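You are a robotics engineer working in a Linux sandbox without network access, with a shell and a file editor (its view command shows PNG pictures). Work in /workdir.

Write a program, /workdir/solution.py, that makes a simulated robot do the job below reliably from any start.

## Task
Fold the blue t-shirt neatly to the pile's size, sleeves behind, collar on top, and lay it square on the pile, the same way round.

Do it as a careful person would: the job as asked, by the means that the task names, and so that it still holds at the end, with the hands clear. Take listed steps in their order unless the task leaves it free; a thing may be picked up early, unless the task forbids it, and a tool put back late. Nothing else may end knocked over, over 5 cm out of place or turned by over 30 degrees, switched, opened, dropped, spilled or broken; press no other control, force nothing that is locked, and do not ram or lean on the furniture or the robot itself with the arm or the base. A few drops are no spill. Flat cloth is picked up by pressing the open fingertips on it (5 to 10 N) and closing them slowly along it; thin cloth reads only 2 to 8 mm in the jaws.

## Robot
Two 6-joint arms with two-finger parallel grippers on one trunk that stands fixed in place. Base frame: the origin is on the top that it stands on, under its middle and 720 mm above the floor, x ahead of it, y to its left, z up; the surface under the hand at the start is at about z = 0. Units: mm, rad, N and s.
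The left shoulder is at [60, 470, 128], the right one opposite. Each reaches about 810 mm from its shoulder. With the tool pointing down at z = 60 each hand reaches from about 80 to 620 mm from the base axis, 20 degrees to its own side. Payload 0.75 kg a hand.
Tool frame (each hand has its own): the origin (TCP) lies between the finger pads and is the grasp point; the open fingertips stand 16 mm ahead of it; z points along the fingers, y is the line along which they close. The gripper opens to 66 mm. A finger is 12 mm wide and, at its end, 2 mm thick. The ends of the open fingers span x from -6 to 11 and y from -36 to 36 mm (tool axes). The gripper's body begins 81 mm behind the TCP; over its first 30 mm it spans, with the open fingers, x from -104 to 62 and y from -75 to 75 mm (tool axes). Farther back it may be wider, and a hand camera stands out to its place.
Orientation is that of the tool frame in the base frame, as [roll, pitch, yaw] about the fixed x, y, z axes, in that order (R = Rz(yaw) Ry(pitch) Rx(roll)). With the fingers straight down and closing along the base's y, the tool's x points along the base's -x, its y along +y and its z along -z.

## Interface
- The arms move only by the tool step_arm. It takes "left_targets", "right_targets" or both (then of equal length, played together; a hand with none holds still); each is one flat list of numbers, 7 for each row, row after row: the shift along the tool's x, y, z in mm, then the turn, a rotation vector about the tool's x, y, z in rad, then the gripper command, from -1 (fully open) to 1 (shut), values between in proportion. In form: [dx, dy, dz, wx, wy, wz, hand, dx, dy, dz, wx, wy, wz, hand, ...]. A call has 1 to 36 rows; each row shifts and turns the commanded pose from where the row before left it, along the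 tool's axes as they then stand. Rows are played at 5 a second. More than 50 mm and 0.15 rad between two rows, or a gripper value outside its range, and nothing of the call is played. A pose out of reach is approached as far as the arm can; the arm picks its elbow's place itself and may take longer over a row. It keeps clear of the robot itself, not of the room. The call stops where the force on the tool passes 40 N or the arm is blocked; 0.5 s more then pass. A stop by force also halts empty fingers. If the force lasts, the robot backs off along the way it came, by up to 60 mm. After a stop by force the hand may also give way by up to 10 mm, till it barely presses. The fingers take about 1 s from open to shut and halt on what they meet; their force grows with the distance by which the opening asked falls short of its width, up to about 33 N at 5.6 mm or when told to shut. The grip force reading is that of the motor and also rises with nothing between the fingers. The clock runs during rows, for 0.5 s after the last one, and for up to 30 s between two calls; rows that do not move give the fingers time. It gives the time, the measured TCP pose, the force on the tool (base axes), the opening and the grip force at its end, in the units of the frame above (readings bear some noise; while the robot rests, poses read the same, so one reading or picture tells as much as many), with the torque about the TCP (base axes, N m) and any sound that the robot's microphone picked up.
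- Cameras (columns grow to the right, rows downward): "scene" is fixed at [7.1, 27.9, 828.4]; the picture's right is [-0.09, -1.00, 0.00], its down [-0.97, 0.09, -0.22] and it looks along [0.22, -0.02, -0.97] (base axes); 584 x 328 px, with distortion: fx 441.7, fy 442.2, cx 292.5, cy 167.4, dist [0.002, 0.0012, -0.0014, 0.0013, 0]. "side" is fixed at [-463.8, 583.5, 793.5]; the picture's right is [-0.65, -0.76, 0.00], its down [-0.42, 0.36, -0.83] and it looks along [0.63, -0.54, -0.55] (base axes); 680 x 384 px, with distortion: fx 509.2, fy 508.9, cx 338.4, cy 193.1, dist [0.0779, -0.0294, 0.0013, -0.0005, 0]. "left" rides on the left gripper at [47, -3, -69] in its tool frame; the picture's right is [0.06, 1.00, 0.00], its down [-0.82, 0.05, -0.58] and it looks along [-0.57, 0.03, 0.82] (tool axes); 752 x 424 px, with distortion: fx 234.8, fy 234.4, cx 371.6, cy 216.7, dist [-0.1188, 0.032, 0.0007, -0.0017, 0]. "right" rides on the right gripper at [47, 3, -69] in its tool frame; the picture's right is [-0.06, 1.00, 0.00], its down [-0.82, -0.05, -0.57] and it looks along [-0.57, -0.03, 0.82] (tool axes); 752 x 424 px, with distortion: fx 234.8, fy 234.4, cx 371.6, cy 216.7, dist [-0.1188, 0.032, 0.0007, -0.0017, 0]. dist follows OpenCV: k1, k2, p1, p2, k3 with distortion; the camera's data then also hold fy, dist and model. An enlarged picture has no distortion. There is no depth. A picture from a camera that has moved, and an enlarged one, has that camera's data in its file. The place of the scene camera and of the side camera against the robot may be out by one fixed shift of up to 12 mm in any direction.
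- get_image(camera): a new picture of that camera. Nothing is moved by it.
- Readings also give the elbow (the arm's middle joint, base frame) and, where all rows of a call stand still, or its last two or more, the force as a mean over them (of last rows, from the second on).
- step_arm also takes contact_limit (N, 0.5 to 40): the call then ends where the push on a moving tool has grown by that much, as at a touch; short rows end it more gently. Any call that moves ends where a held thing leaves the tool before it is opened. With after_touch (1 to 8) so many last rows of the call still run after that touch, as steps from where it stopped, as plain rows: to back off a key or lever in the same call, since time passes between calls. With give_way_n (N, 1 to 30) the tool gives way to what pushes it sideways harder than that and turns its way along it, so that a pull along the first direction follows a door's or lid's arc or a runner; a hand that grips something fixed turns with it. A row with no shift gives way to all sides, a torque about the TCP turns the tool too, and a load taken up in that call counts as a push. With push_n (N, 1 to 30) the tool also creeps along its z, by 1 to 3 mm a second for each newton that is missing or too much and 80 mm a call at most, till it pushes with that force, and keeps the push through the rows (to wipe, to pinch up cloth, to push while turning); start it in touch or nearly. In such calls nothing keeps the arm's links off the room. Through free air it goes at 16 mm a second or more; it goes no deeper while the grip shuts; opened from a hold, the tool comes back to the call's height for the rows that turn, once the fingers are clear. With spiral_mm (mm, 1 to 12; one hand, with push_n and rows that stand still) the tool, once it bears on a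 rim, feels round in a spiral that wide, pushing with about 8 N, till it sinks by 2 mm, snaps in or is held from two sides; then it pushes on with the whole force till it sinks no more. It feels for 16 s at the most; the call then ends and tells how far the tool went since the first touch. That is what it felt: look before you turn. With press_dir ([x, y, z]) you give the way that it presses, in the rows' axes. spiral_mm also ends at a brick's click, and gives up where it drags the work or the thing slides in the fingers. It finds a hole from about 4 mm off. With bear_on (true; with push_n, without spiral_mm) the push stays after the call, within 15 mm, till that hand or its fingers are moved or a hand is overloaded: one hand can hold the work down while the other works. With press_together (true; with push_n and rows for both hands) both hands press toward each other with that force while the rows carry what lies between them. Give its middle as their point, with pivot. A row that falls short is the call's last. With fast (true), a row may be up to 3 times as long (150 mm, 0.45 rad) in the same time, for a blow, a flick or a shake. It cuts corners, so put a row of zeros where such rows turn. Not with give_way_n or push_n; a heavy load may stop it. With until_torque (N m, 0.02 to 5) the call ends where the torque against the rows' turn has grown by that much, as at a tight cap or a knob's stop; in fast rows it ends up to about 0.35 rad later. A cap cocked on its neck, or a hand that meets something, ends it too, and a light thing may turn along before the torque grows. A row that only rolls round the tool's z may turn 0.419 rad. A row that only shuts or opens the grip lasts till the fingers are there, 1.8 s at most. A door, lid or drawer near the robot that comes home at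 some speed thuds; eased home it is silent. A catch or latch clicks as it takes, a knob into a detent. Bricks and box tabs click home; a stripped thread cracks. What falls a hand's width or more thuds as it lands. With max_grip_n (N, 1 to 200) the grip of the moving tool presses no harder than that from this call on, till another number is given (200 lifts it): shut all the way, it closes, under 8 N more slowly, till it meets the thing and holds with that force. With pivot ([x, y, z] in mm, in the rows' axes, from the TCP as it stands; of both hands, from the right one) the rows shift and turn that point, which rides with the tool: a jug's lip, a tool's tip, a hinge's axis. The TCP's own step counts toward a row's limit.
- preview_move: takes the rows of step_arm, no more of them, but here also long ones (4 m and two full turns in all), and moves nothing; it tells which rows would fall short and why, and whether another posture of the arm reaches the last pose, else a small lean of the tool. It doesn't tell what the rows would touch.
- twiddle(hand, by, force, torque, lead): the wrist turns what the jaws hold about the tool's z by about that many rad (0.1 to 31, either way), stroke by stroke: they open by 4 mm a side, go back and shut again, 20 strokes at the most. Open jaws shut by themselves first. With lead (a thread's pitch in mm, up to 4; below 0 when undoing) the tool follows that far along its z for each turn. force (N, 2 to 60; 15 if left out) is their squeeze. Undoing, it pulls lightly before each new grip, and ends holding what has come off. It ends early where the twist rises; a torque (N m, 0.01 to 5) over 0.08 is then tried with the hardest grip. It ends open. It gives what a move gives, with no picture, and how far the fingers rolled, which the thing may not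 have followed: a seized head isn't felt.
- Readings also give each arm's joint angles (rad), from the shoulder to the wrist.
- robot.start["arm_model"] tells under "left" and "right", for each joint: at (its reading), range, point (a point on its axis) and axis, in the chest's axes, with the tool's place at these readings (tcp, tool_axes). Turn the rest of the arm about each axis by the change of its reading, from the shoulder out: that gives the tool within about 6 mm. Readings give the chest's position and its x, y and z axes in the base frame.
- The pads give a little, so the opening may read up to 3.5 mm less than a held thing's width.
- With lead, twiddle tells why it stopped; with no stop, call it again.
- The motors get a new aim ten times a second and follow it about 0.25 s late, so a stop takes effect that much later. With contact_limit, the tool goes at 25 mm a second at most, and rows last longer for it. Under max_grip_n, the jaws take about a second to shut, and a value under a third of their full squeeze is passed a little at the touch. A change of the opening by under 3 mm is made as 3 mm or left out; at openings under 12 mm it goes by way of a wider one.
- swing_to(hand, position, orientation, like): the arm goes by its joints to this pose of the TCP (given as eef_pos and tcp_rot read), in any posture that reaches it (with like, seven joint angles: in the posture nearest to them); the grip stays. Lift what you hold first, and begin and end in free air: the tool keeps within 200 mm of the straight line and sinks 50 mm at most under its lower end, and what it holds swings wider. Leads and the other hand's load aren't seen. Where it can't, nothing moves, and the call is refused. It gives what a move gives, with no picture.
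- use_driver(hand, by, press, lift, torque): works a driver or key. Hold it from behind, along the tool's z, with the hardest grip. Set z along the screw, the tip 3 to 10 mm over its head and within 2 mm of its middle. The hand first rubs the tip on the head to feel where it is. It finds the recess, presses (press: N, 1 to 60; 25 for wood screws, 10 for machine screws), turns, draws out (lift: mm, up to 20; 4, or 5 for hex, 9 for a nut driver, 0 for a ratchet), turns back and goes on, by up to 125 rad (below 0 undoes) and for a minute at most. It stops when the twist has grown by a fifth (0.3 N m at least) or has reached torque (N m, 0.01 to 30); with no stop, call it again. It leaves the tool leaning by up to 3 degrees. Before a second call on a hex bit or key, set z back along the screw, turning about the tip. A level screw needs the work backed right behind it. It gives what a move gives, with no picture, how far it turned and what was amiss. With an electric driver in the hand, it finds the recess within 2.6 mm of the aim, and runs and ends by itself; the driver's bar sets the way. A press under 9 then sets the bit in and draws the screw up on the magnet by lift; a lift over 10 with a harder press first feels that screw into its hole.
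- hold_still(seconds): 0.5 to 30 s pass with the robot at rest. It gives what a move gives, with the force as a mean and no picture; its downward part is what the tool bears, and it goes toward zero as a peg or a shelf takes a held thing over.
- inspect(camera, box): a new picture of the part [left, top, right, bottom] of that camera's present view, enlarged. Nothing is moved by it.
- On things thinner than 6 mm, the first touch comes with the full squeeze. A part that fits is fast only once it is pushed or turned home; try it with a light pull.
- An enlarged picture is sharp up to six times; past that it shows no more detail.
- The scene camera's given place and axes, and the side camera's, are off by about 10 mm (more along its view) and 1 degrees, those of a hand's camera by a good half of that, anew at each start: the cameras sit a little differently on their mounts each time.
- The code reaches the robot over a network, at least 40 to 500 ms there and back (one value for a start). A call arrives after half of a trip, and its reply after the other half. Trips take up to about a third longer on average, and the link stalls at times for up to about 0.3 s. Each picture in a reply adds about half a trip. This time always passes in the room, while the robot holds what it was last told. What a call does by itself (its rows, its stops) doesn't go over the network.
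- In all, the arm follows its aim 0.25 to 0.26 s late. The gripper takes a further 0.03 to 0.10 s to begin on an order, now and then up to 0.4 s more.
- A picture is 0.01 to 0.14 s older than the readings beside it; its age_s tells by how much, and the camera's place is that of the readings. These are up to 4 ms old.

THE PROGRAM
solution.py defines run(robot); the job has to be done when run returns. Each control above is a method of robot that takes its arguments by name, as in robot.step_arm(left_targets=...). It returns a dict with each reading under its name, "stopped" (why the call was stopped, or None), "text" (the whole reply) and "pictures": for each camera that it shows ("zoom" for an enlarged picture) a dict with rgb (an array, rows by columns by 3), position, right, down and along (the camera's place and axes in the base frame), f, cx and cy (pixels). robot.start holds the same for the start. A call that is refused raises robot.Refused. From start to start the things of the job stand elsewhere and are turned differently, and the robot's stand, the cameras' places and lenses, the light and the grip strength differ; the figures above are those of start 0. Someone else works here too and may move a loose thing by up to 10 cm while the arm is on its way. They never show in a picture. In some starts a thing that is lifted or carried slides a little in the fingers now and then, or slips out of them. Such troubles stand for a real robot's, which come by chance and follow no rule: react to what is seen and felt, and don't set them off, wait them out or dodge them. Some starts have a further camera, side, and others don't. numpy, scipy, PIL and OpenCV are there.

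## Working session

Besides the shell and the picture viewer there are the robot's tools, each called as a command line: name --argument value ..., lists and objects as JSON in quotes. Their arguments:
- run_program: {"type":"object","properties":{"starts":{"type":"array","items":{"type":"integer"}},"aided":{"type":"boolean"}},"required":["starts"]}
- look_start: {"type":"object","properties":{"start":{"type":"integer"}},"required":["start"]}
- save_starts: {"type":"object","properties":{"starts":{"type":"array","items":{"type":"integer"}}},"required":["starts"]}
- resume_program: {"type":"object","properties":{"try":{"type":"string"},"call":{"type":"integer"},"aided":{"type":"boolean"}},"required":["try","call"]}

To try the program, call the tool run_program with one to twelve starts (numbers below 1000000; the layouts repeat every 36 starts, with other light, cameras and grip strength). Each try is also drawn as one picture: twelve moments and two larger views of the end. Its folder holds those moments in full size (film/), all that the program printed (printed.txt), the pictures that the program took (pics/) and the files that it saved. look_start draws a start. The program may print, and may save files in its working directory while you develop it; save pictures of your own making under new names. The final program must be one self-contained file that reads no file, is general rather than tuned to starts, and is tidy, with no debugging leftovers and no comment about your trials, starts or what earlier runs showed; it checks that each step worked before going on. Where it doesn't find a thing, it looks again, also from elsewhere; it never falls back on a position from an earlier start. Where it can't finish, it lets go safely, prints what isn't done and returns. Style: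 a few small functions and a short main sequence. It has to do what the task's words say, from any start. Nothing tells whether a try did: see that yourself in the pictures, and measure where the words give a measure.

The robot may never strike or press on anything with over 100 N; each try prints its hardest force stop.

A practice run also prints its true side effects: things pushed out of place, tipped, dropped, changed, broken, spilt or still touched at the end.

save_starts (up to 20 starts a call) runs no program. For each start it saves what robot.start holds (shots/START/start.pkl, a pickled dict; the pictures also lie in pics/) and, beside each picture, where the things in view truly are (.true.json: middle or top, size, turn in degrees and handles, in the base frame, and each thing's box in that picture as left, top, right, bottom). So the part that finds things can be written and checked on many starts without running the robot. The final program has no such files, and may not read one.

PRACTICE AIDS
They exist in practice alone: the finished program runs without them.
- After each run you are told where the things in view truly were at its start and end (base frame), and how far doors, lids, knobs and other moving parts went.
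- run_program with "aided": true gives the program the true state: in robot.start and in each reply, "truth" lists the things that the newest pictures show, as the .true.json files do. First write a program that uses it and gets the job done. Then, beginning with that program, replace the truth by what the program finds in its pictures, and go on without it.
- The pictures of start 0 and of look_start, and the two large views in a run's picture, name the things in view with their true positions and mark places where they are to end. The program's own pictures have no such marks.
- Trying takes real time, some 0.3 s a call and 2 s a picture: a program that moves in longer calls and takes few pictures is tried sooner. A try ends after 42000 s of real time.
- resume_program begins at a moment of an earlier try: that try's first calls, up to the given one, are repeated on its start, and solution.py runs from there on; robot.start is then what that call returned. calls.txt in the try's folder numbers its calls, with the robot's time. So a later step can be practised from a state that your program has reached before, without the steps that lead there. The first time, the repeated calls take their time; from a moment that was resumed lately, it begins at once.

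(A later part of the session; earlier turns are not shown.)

```bash
cd /workdir; wc -l dev/core.py dev/real.py dev/spy.py
```

```text
  690 dev/core.py
   17 dev/real.py
   93 dev/spy.py
  800 total
```

```bash
cd /workdir/dev; sed -n 1,420p core.py
```

```text
"""Fold the crumpled blue t-shirt and lay it on the pile.

The shirt is lifted by its cuffs and spread, taken again at the hem and at a shoulder, laid down
to and fro so that both sides and sleeves fold behind, picked up across its middle and laid doubled
on the pile. Lengths are in mm and angles in rad, in the base frame unless a Frame is named.
"""
from collections import namedtuple
from contextlib import suppress

import cv2
import numpy as np
from scipy.ndimage import binary_fill_holes
from scipy.spatial.transform import Rotation

HANDS = ("left", "right")
SIDE = {"left": 1, "right": -1}
ARM_ROOT = {hand: np.array([60.0, 470 * SIDE[hand], 128]) for hand in HANDS}
REACH = 778
OPEN, SHUT, KEEP = 66, 0, np.nan

# The spread shirt: u across from its middle, v from the collar down to the hem.
HALF_SHIRT = [(0, 8), (30, 6), (53, 0), (140, 43), (247, 100), (199, 180), (157, 171), (157, 422)]
SHIRT = HALF_SHIRT + [(-u, v) for u, v in HALF_SHIRT[::-1]]
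FOLDED_LENGTH = 222
HALF, LEAN, MORE = 46, 0.68, 0.12

# The crumpled shirt from above: u runs from the cuff at one end to the cuff at the other.
HEAP = [(238, 22), (208, 51), (195, 46), (148, 56), (112, 73), (85, 61), (61, 70), (38, 52), (37, 13),
        (25, 5), (5, 4), (-6, -18), (8, -29), (11, -38), (-7, -83), (17, -107), (44, -97), (61, -103),
        (133, -69), (161, -84), (189, -60), (196, -46), (249, -22)]

# A place to pinch: its point on an outline, the way that the hand faces there, the hand's lean and opening,
# the part of the outline (middle, half size) by which it is found, and how far (mm, rad) it may be from a guess.
Grip = namedtuple("Grip", "name outline point facing lean jaws spot size doubt z")
CUFFS = (Grip("the first cuff", HEAP, (8, -14), (1, 0), 0.3, 50, (8, -14), (90, 100), (110, 0.15), 18),
         Grip("the second cuff", HEAP, (230, -10), (-1, 0), 0.3, 44, (230, -10), (90, 100), (110, 0.15), 8))
HEM = Grip("the hem", SHIRT, (89, 406), (0, -1), 0.25, 40, (130, 415), (85, 60), (75, 0.6), 5)
SHOULDER = Grip("the shoulder", SHIRT, (89, 34), (0, 1), 0.2, 44, (80, 15), (100, 60), (36, 0.2), 6)

# The rim of the pile's top (u, v from its middle toward the collar, z); its print is a hole in the outline.
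HALF_RIM = [(0, 95, 30), (19, 96, 31), (37, 100, 32), (52, 104, 31), (64, 94, 33), (79, 89, 33), (90, 82, 33),
            (89, 44, 37), (87, 0, 39), (85, -55, 38), (83, -92, 36), (77, -104, 33), (54, -108, 33), (0, -112, 32)]
RIM = np.array(HALF_RIM + [(-u, v, z) for u, v, z in HALF_RIM[-2::-1]], float)
HALF_PILE = [corner[:2] for corner in HALF_RIM] + [(0, -69), (21, -60), (30, -39), (21, -18), (0, -9)]
PILE = HALF_PILE + [(-u, v) for u, v in HALF_PILE[::-1]]
RIM_LEVEL, PILE_TOP = 35, 42

# Views of the pile for the hand beside it and for the other: distance, slant outward and sideways, turn of the hand.
NEAR_VIEWS = [(340, 0, 0, 0), (200, 0, 0.2, -1.8), (200, -0.15, 0, 0), (200, 0, -0.25, 1.8), (340, 0, -0.2, 1.8)]
FAR_VIEWS = [(340, 0.65, -0.3, -1.8), (340, 0.9, 0, 0), (200, 0.9, -0.3, 0), (200, 0.65, 0, 1.5), (340, 0.6, 0, 1.8)]
USUAL_OFFSETS = np.radians([0.9, 0.25, 0.3, 2.3, 2.3, 2.5, 0.5, 0.5])


class Trouble(Exception):
    """A step has not worked and the job cannot go on."""


# ---------------------------------------------------------------- geometry

def unit(angle):
    return np.array([np.cos(angle), np.sin(angle)])


def heading(vector):
    return np.arctan2(vector[1], vector[0])


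def left_of(vector):
    return np.array([-vector[1], vector[0]])


def wrap(angle, around=0.0, period=2 * np.pi):
    return around + (angle - around + period / 2) % period - period / 2


class Frame:
    """Axes on the table with v along angle; u lies to its right, or to its left if flip is -1."""

    def __init__(self, origin, angle, flip=1):
        self.origin, self.angle, self.flip = np.array(origin, float), angle, flip
        self.v = unit(angle)
        self.u = -flip * left_of(self.v)

    def at(self, points):
        return self.origin + np.asarray(points, float) @ [self.u, self.v]

    def inside(self, xy):
        return (np.asarray(xy) - self.origin) @ np.transpose([self.u, self.v])

    def pinned(self, point, xy, turn=0.0):
        """This frame turned and shifted so that its own point comes to lie at xy."""
        angle = self.angle + turn
        return Frame(xy - Frame((0, 0), angle, self.flip).at(point), angle, self.flip)


# ---------------------------------------------------------------- arms

def aim(xy=(KEEP, KEEP), z=KEEP, yaw=KEEP, lean=(KEEP, KEEP), jaws=KEEP):
    """A goal for one hand. It faces along yaw, closes across that, and its fingers tilt toward lean."""
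    return np.array([*xy, z, yaw, *lean, jaws], float)


def tilt(lean):
    return Rotation.from_rotvec(np.asarray(lean) @ [[0, -1, 0], [1, 0, 0]])


def orientation(lean, yaw):
    return tilt(lean) * Rotation.from_euler("yz", [np.pi, yaw])


def posture(hand, wrists):
    """For each place of the wrist: the upper arm's angle from upright and the forearm's direction."""
    arm = wrists - ARM_ROOT[hand]
    length, level = np.linalg.norm(arm, axis=1), np.linalg.norm(arm[:, :2], axis=1)
    slope, bend = np.arctan2(level, arm[:, 2]), np.arccos(np.minimum(length / 606, 1))
    return slope - bend, np.c_[arm[:, :2] * (np.sin(slope + bend) / level)[:, None], np.cos(slope + bend)]


def joints(hand, position, rotation):
    """Points and axes of the arm's six joints at a tool pose, and of two tilts of the tool itself."""
    root, (tool_x, tool_y, fingers) = ARM_ROOT[hand], rotation.apply(np.eye(3))
    wrist, tips = position - 200 * fingers, position + 16 * fingers
    forearm = posture(hand, wrist[None])[1][0]
    across = (*left_of(unit(heading(wrist - root))), 0)
    axes = np.array([(0, 0, 1), across, across, forearm, np.cross(forearm, fingers), fingers, tool_x, tool_y])
    points = np.array([root, root, wrist - 300 * forearm, wrist, wrist, wrist, tips, tips])
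    return points, axes / np.linalg.norm(axes, axis=1)[:, None]


def displaced(hand, pose, offsets):
    """The tool pose that results when the joints are turned by small offsets."""
    (position, rotation), (points, axes) = pose, joints(hand, *pose)
    turns = axes * offsets[:, None]
    return position + np.cross(turns, position - points).sum(0), Rotation.from_rotvec(turns.sum(0)) * rotation


def strain(hand, tcp, leans):
    """How far each lean is from what the arm can do at tcp without meeting its own stand."""
    fingers = tilt(leans).apply([0, 0, -1])
    wrist, out = tcp - 200 * fingers, (tcp - ARM_ROOT[hand])[:2]
    upper_arm, forearm = posture(hand, wrist)
    pole = np.hypot(wrist[:, 0] - np.interp(wrist[:, 2], [100, 420], [0, -100]),
                    np.maximum(wrist[:, 1] * SIDE[hand] - 40, 0))
    most_lean = np.interp(np.linalg.norm(out), [120, 160, 205, 260], [0.05, 0.42, 0.7, 2])
    excess = [np.linalg.norm(wrist - ARM_ROOT[hand], axis=1) - 596, 300 * (upper_arm - 1.39), 90 - pole,
              200 * (np.cos(2.08) - (forearm * fingers).sum(1)), 200 * (leans @ unit(heading(out)) - most_lean)]
    return np.maximum(excess, 0).sum(0)


def nearest_lean(hand, goal):
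    """The goal's lean, or the nearest one that the arm can take."""
    lean = goal[4:6]
    if strain(hand, goal[:3], lean[None])[0] > 0:
        for spacing in (0.1, 0.01):
            leans = lean + spacing * np.mgrid[-16:17, -16:17].reshape(2, -1).T
            lean = leans[np.argmin(strain(hand, goal[:3], leans) + np.linalg.norm(leans - goal[4:6], axis=1))]
    return lean


def tool_pose(hand, goal):
    return goal[:3], orientation(nearest_lean(hand, goal), goal[3])


def levelled(hand, goal):
    """The goal turned so that the hand faces the way it has to lean, which keeps both fingertips level."""
    lean = nearest_lean(hand, goal)
    return aim(goal[:2], goal[2], heading(lean), lean, goal[6])


class Arms:
    """Moves the hands through goals. The readings and the commands sent differ from the truth by the joints' offsets."""

    def __init__(self, robot):
        self.robot, self.readings, self.goal, self.sent = robot, robot.start, {}, {}
        self.offsets, self.mounts = {hand: np.zeros(8) for hand in HANDS}, {hand: [] for hand in HANDS}
        for hand in HANDS:
            self.take_measured(hand, self.opening(hand))

    def read_pose(self, hand):
        return np.array(self.readings[hand + "_eef_pos"]), Rotation.from_euler("xyz", self.readings[hand + "_tcp_rot"])

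    def pose(self, hand):
        return displaced(hand, self.read_pose(hand), self.offsets[hand])

    def opening(self, hand):
        return self.readings[hand + "_gripper_width"]

    def holds(self, hand):
        return 1 < self.opening(hand) < 15

    def take_measured(self, hand, jaws):
        self.sent[hand], (position, rotation) = self.read_pose(hand), self.pose(hand)
        fingers = rotation.apply([0, 0, 1])
        lean = unit(heading(fingers)) * np.arccos(np.clip(-fingers[2], -1, 1))
        yaw = heading((tilt(lean).inv() * rotation).apply([-1, 0, 0]))
        self.goal[hand] = aim(position[:2], position[2], wrap(yaw, heading(position - ARM_ROOT[hand])), lean, jaws)

    def plan(self, leg, hands, step):
        """Rows that lead the hands to the goals of one leg, each with the pose where it ends."""
        start = dict(self.goal)
        for hand in set(hands) & set(leg):
            goal = self.goal[hand] = np.where(np.isnan(leg[hand]), start[hand], leg[hand])
            out = goal[:2] - ARM_ROOT[hand][:2]
            goal[:2] -= out * max(0, 1 - REACH / np.linalg.norm(out))
            goal[3] = wrap(goal[3], heading(out))
        ways = {hand: self.goal[hand] - start[hand] for hand in hands}
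        count = max(max(np.linalg.norm(way[:3]) / leg.get("step", step), np.linalg.norm(way[3:6]) / 0.13)
                    for way in ways.values())
        for share in np.linspace(0, 1, max(int(np.ceil(count)), leg.get("rows", 1)) + 1)[1:]:
            poses = {hand: displaced(hand, tool_pose(hand, start[hand] + ways[hand] * share), -self.offsets[hand])
                     for hand in hands}
            steps = {hand: (poses[hand][0] - self.sent[hand][0], (self.sent[hand][1].inv() * poses[hand][1]).as_rotvec())
                     for hand in hands}
            parts = 1 + int(max(max(np.linalg.norm(shift) / 49.5, np.linalg.norm(turn) / 0.149)
                                for shift, turn in steps.values()))
            for _ in range(parts):
                row = {}
                for hand, (shift, turn) in steps.items():
                    position, rotation = self.sent[hand]
                    row[hand] = [*rotation.inv().apply(shift / parts), *turn / parts,
                                 np.clip(1 - self.goal[hand][6] / 33, -1, 1)]
                    self.sent[hand] = position + shift / parts, rotation * Rotation.from_rotvec(turn / parts)
                yield row, dict(self.sent)

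    def move(self, *legs, step=45, **options):
        """Play legs like {hand: aim(...)}; a leg may also name its "step" in mm or its least number of "rows"."""
        hands = [hand for hand in HANDS if any(hand in leg for leg in legs)]
        rows = [row for leg in legs for row in self.plan(leg, hands, step)]
        for first in range(0, len(rows), 36):
            batch = rows[first:first + 36]
            targets = {hand + "_targets": [float(x) for row, _ in batch for x in row[hand]] for hand in hands}
            self.readings = self.robot.step_arm(**targets, **options)
            short = max(np.linalg.norm(self.read_pose(hand)[0] - batch[-1][1][hand][0]) for hand in hands) > 55
            if self.readings["stopped"] or short:
                for hand in hands:
                    self.take_measured(hand, self.goal[hand][6])
                raise Trouble(self.readings["stopped"] or "an arm fell short of its goal")

    def miss(self, hand, goal):
        """What sag and friction have left of the way to a goal, in a form that can be added to goals."""
        return np.r_[goal[:3] - self.pose(hand)[0], 0, 0, 0, 0]

    def rise(self, hands, z):
        low = [hand for hand in hands if self.goal[hand][2] < z]
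        if low:
            self.move({hand: aim(z=z) for hand in low})

    def park(self, hands=HANDS):
        self.rise(hands, 170)
        self.move({hand: aim((215, 370 * SIDE[hand]), 320, -SIDE[hand] * np.pi / 2, (0, -0.22 * SIDE[hand]), OPEN)
                   for hand in hands})

    def let_go(self, hands, away=(0, 0)):
        """Open a little, so that the fingers do not spread the cloth, and draw them out of it."""
        goals = {hand: self.goal[hand] for hand in hands}
        self.move(dict({hand: aim(jaws=30) for hand in hands}, rows=3),
                  dict({hand: aim(goal[:2] + away, goal[2] + 45) for hand, goal in goals.items()}, step=25),
                  {hand: aim(z=max(130, goal[2] + 60)) for hand, goal in goals.items()})

    def put_down(self):
        holding = [hand for hand in HANDS if self.goal[hand][6] == SHUT]
        if holding:
            self.move({hand: aim(z=min(self.goal[hand][2], 90)) for hand in holding}, step=30)
            self.let_go(holding)

    def press_and_shut(self, hands, force):
        """Press the open fingertips down and shut them; the command is left as deep as the hand crept."""
        down = np.mean([self.pose(hand)[1].inv().apply([0, 0, -1]) for hand in hands], 0)
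        self.move(dict({hand: aim() for hand in hands}, rows=7), {hand: aim(jaws=SHUT) for hand in hands},
                  push_n=force, press_dir=(down / np.linalg.norm(down)).tolist(), max_grip_n=25)
        for hand in hands:
            self.goal[hand][2] = self.pose(hand)[0][2] - 5
            self.sent[hand] = np.r_[self.sent[hand][0][:2], self.read_pose(hand)[0][2] - 5], self.sent[hand][1]

    def tighten(self, hands):
        weak = [hand for hand in hands if self.readings[hand + "_grip_force"] < 16]
        if weak:
            self.move({hand: aim(jaws=SHUT) for hand in weak}, max_grip_n=200)

    def pinch(self, goals, what):
        """Pinch up the cloth under the goals; a miss is tried again a little farther in and harder."""
        goals = {hand: levelled(hand, goal) for hand, goal in goals.items()}
        for attempt in range(4):
            self.move(dict(goals, rows=3), step=25)
            self.move({hand: aim((goal + self.miss(hand, goal))[:2] + unit(goal[3]) * 4 * attempt)
                       for hand, goal in goals.items()}, {hand: aim(z=21) for hand in goals}, step=10)
            self.press_and_shut(goals, 6 + 2 * attempt)
            self.tighten(goals)
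            goals = {hand: goal for hand, goal in goals.items() if not self.holds(hand)}
            if not goals:
                return
            self.move(dict({hand: aim(z=45, jaws=goal[6]) for hand, goal in goals.items()}, rows=3))
        raise Trouble("the fingers got no hold of " + what)

    def carry(self, *legs, step=45):
        """Move, and check that every hand that held the shirt still does."""
        holding = [hand for hand in HANDS if self.goal[hand][6] == SHUT]
        self.move(*legs, step=step)
        if not all(self.holds(hand) for hand in holding):
            raise Trouble("the shirt slipped out of the fingers")

    def carry_exactly(self, *legs, step):
        """Carry leg by leg, adding to each leg what the one before fell short by."""
        extra = {hand: np.zeros(7) for hand in HANDS}
        for leg in legs:
            self.carry(dict(leg, **{hand: leg[hand] + extra[hand] for hand in HANDS}), step=step)
            extra = {hand: self.miss(hand, self.goal[hand]) for hand in HANDS}


# ---------------------------------------------------------------- seeing

def project(camera, points):
    rays = np.asarray(points, float) - camera["position"]
    depth = np.maximum(rays @ camera["along"], 1e-3)
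    x, y = rays @ camera["right"] / depth, rays @ camera["down"] / depth
    k1, k2, p1, p2 = camera["dist"][:4]
    r2 = np.minimum(x * x + y * y, 9)
    gain = 1 + k1 * r2 + k2 * r2 * r2
    return np.stack([camera["f"] * (x * gain + 2 * p1 * x * y + p2 * (r2 + 2 * x * x)) + camera["cx"],
                     camera["fy"] * (y * gain + p1 * (r2 + 2 * y * y) + 2 * p2 * x * y) + camera["cy"]], -1)


def blue(view):
    """+1 on the shirt and -1 off it, with the table as the measure of grey."""
    r, g, b = np.log(view.rgb + 12).transpose(2, 0, 1)
    b, g = b - r, g - r
    grey = (np.abs(b + 0.05) < 0.22) & (np.abs(g - 0.45 * b) < 0.07) & (view.rgb.min(2) > 50) & (view.rgb.max(2) < 240)
    if grey.any():
        b, g = b - np.median(b[grey]), g - np.median(g[grey])
    sure = (b > 0.3) & (g > 0.1) & (b > g)
    washed_out = (b > np.interp(view.rgb[..., 2], [215, 252], [0.3, 0.1])) & (b > g - 0.02) & (g > 0.03)
    count, patches = cv2.connectedComponents((sure | washed_out).astype(np.uint8))
    shirt = (np.bincount(patches[sure], minlength=count) > 40)[patches]
    return np.where(binary_fill_holes(shirt), 1, -1)


def pale(view):
    """Up to +1 where it is lighter and greener than round about, like the pile's top, and down to -1."""
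    rgb = cv2.blur(view.rgb, (3, 3))
    light = np.log((rgb.min(2) + 20) / (265 - rgb.min(2))) + rgb @ np.float32([-1, 2, -1]) / 50
    around = np.ones([int(56 * view.camera["f"] / (view.camera["position"][2] - view.z)) | 1] * 2)
    high = cv2.dilate(np.where(view.clear, light, -9), around)
    low = cv2.erode(np.where(view.clear, light, 9), around)
    return np.clip(2 * (2 * light - high - low) / (np.abs(high - low) + 0.5), -1, 1)


def fingertips(pose, opening):
    return pose[0] + pose[1].apply([(6, side * opening / 2, 16) for side in (-1, 1)])


def mount_error(camera, pose, opening):
    """How far a hand's camera sits from its given place, judged by where it sees the dark fingertips; [] if unclear."""
    tips = fingertips(pose, opening)
    grey, expected, offsets = np.log(camera["rgb"].mean(2, dtype=np.float32) + 20), project(camera, tips), []
    for side, tip in zip((-1, 1), expected):
        wedge = np.ones((61, 61), np.float32)
        cv2.fillPoly(wedge, [np.array([(0, 0), (60, 30), (60, 70), (18, 70), (-4, 16)]) * (side, 1) + (30, 20)], 0)
        around = cv2.getRectSubPix(grey, (121, 121), (tip[0], tip[1] + 10))
        _, score, _, at = cv2.minMaxLoc(cv2.matchTemplate(around, wedge, cv2.TM_CCOEFF_NORMED))
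        if score < 0.72:
            return []
        offsets += [at[0] - 30, at[1] - 30]
    slopes = [(project(camera, tips - axis) - expected).ravel() for axis in pose[1].apply(np.eye(3))]
    return [np.linalg.lstsq(np.transpose(slopes), offsets, rcond=None)[0]]


class View:
    """A new picture, read on a level plane: +1 on the colour sought, -1 off it, 0 where it does not tell."""

    def __init__(self, arms, name, colour, z):
        self.name, self.z = name, z
        self.camera = self.picture = arms.robot.get_image(camera=name)["pictures"][name]
        self.rgb = cv2.GaussianBlur(self.picture["rgb"].astype(np.float32), (0, 0), 0.8)
        self.clear = np.ones(self.rgb.shape[:2], np.uint8)
        if name in HANDS:
            self.read_pose = arms.read_pose(name)
            arms.mounts[name] += mount_error(self.picture, self.read_pose, arms.opening(name))
            self.place_camera(arms)
            finger = np.array([(-16, -16), (10, -12), (330, 30), (450, 30), (450, 330), (60, 330), (-18, 25)])
            for side, tip in zip((-1, 1), project(self.camera, fingertips(arms.pose(name), arms.opening(name)))):
                cv2.fillPoly(self.clear, [np.int32(tip + finger * (side, 1))], 0)
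        self.evidence = np.float32(colour(self) * self.clear)

    def place_camera(self, arms):
        """Allow for what is known by now of the joints' offsets and of the camera's mount."""
        position, rotation = displaced(self.name, self.read_pose, arms.offsets[self.name])
        turn, mount = rotation * self.read_pose[1].inv(), np.median(arms.mounts[self.name] or [(0, 0, 0)], 0)
        self.camera = dict(self.picture, **{axis: turn.apply(self.picture[axis]) for axis in ("right", "down", "along")})
        self.camera["position"] = position + turn.apply(self.picture["position"] - self.read_pose[0]) + rotation.apply(mount)

    def __call__(self, xy):
        pixels = project(self.camera, np.concatenate([xy, np.full_like(xy[..., :1], self.z)], -1))
        return cv2.remap(self.evidence, pixels.astype(np.float32), None, cv2.INTER_LINEAR)


def square(half, cell):
    line = np.arange(-int(half / cell), int(half / cell) + 1) * float(cell)
    return np.stack(np.meshgrid(line, line), -1)


def fit(view, outline, frame, spot, size, reach, span, cell=2):
    """Shift frame by up to reach and turn it by up to span till the outline, within size of its
    point spot, suits the view best. Gives that frame and the share of the outline that agrees."""
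    grid = square(max(size), cell)
    inside = np.zeros(grid.shape[:2], np.uint8)
    cv2.fillPoly(inside, [np.int32(((np.array(outline) - spot) / cell + len(grid) // 2) * 16)], 1, shift=4)
    depth = cell * (cv2.distanceTransform(inside, cv2.DIST_L2, 5) - cv2.distanceTransform(1 - inside, cv2.DIST_L2, 5))
    window = np.clip(3 - 3 * np.linalg.norm(grid / size, axis=2), 0, 1)
    weights = np.float32(np.sign(depth) * np.exp(-(np.clip(depth, -99, 99) / 22) ** 2) * window)
    best, search = (frame, -1), square(max(size) + reach, cell) + spot
    for turn in np.linspace(-span, span, 2 * int(span / 0.045) + 1):
        tried = frame.pinned(spot, frame.at(spot), turn)
        scores = cv2.matchTemplate(view(tried.at(search)), weights, cv2.TM_CCORR) / np.abs(weights).sum()
        _, score, _, at = cv2.minMaxLoc(scores)
        if score > best[1]:
            best = tried.pinned(spot, tried.at(spot + (np.array(at) - len(scores) // 2) * cell)), score
    return best


def edge(view, start, way, reach=150):
```

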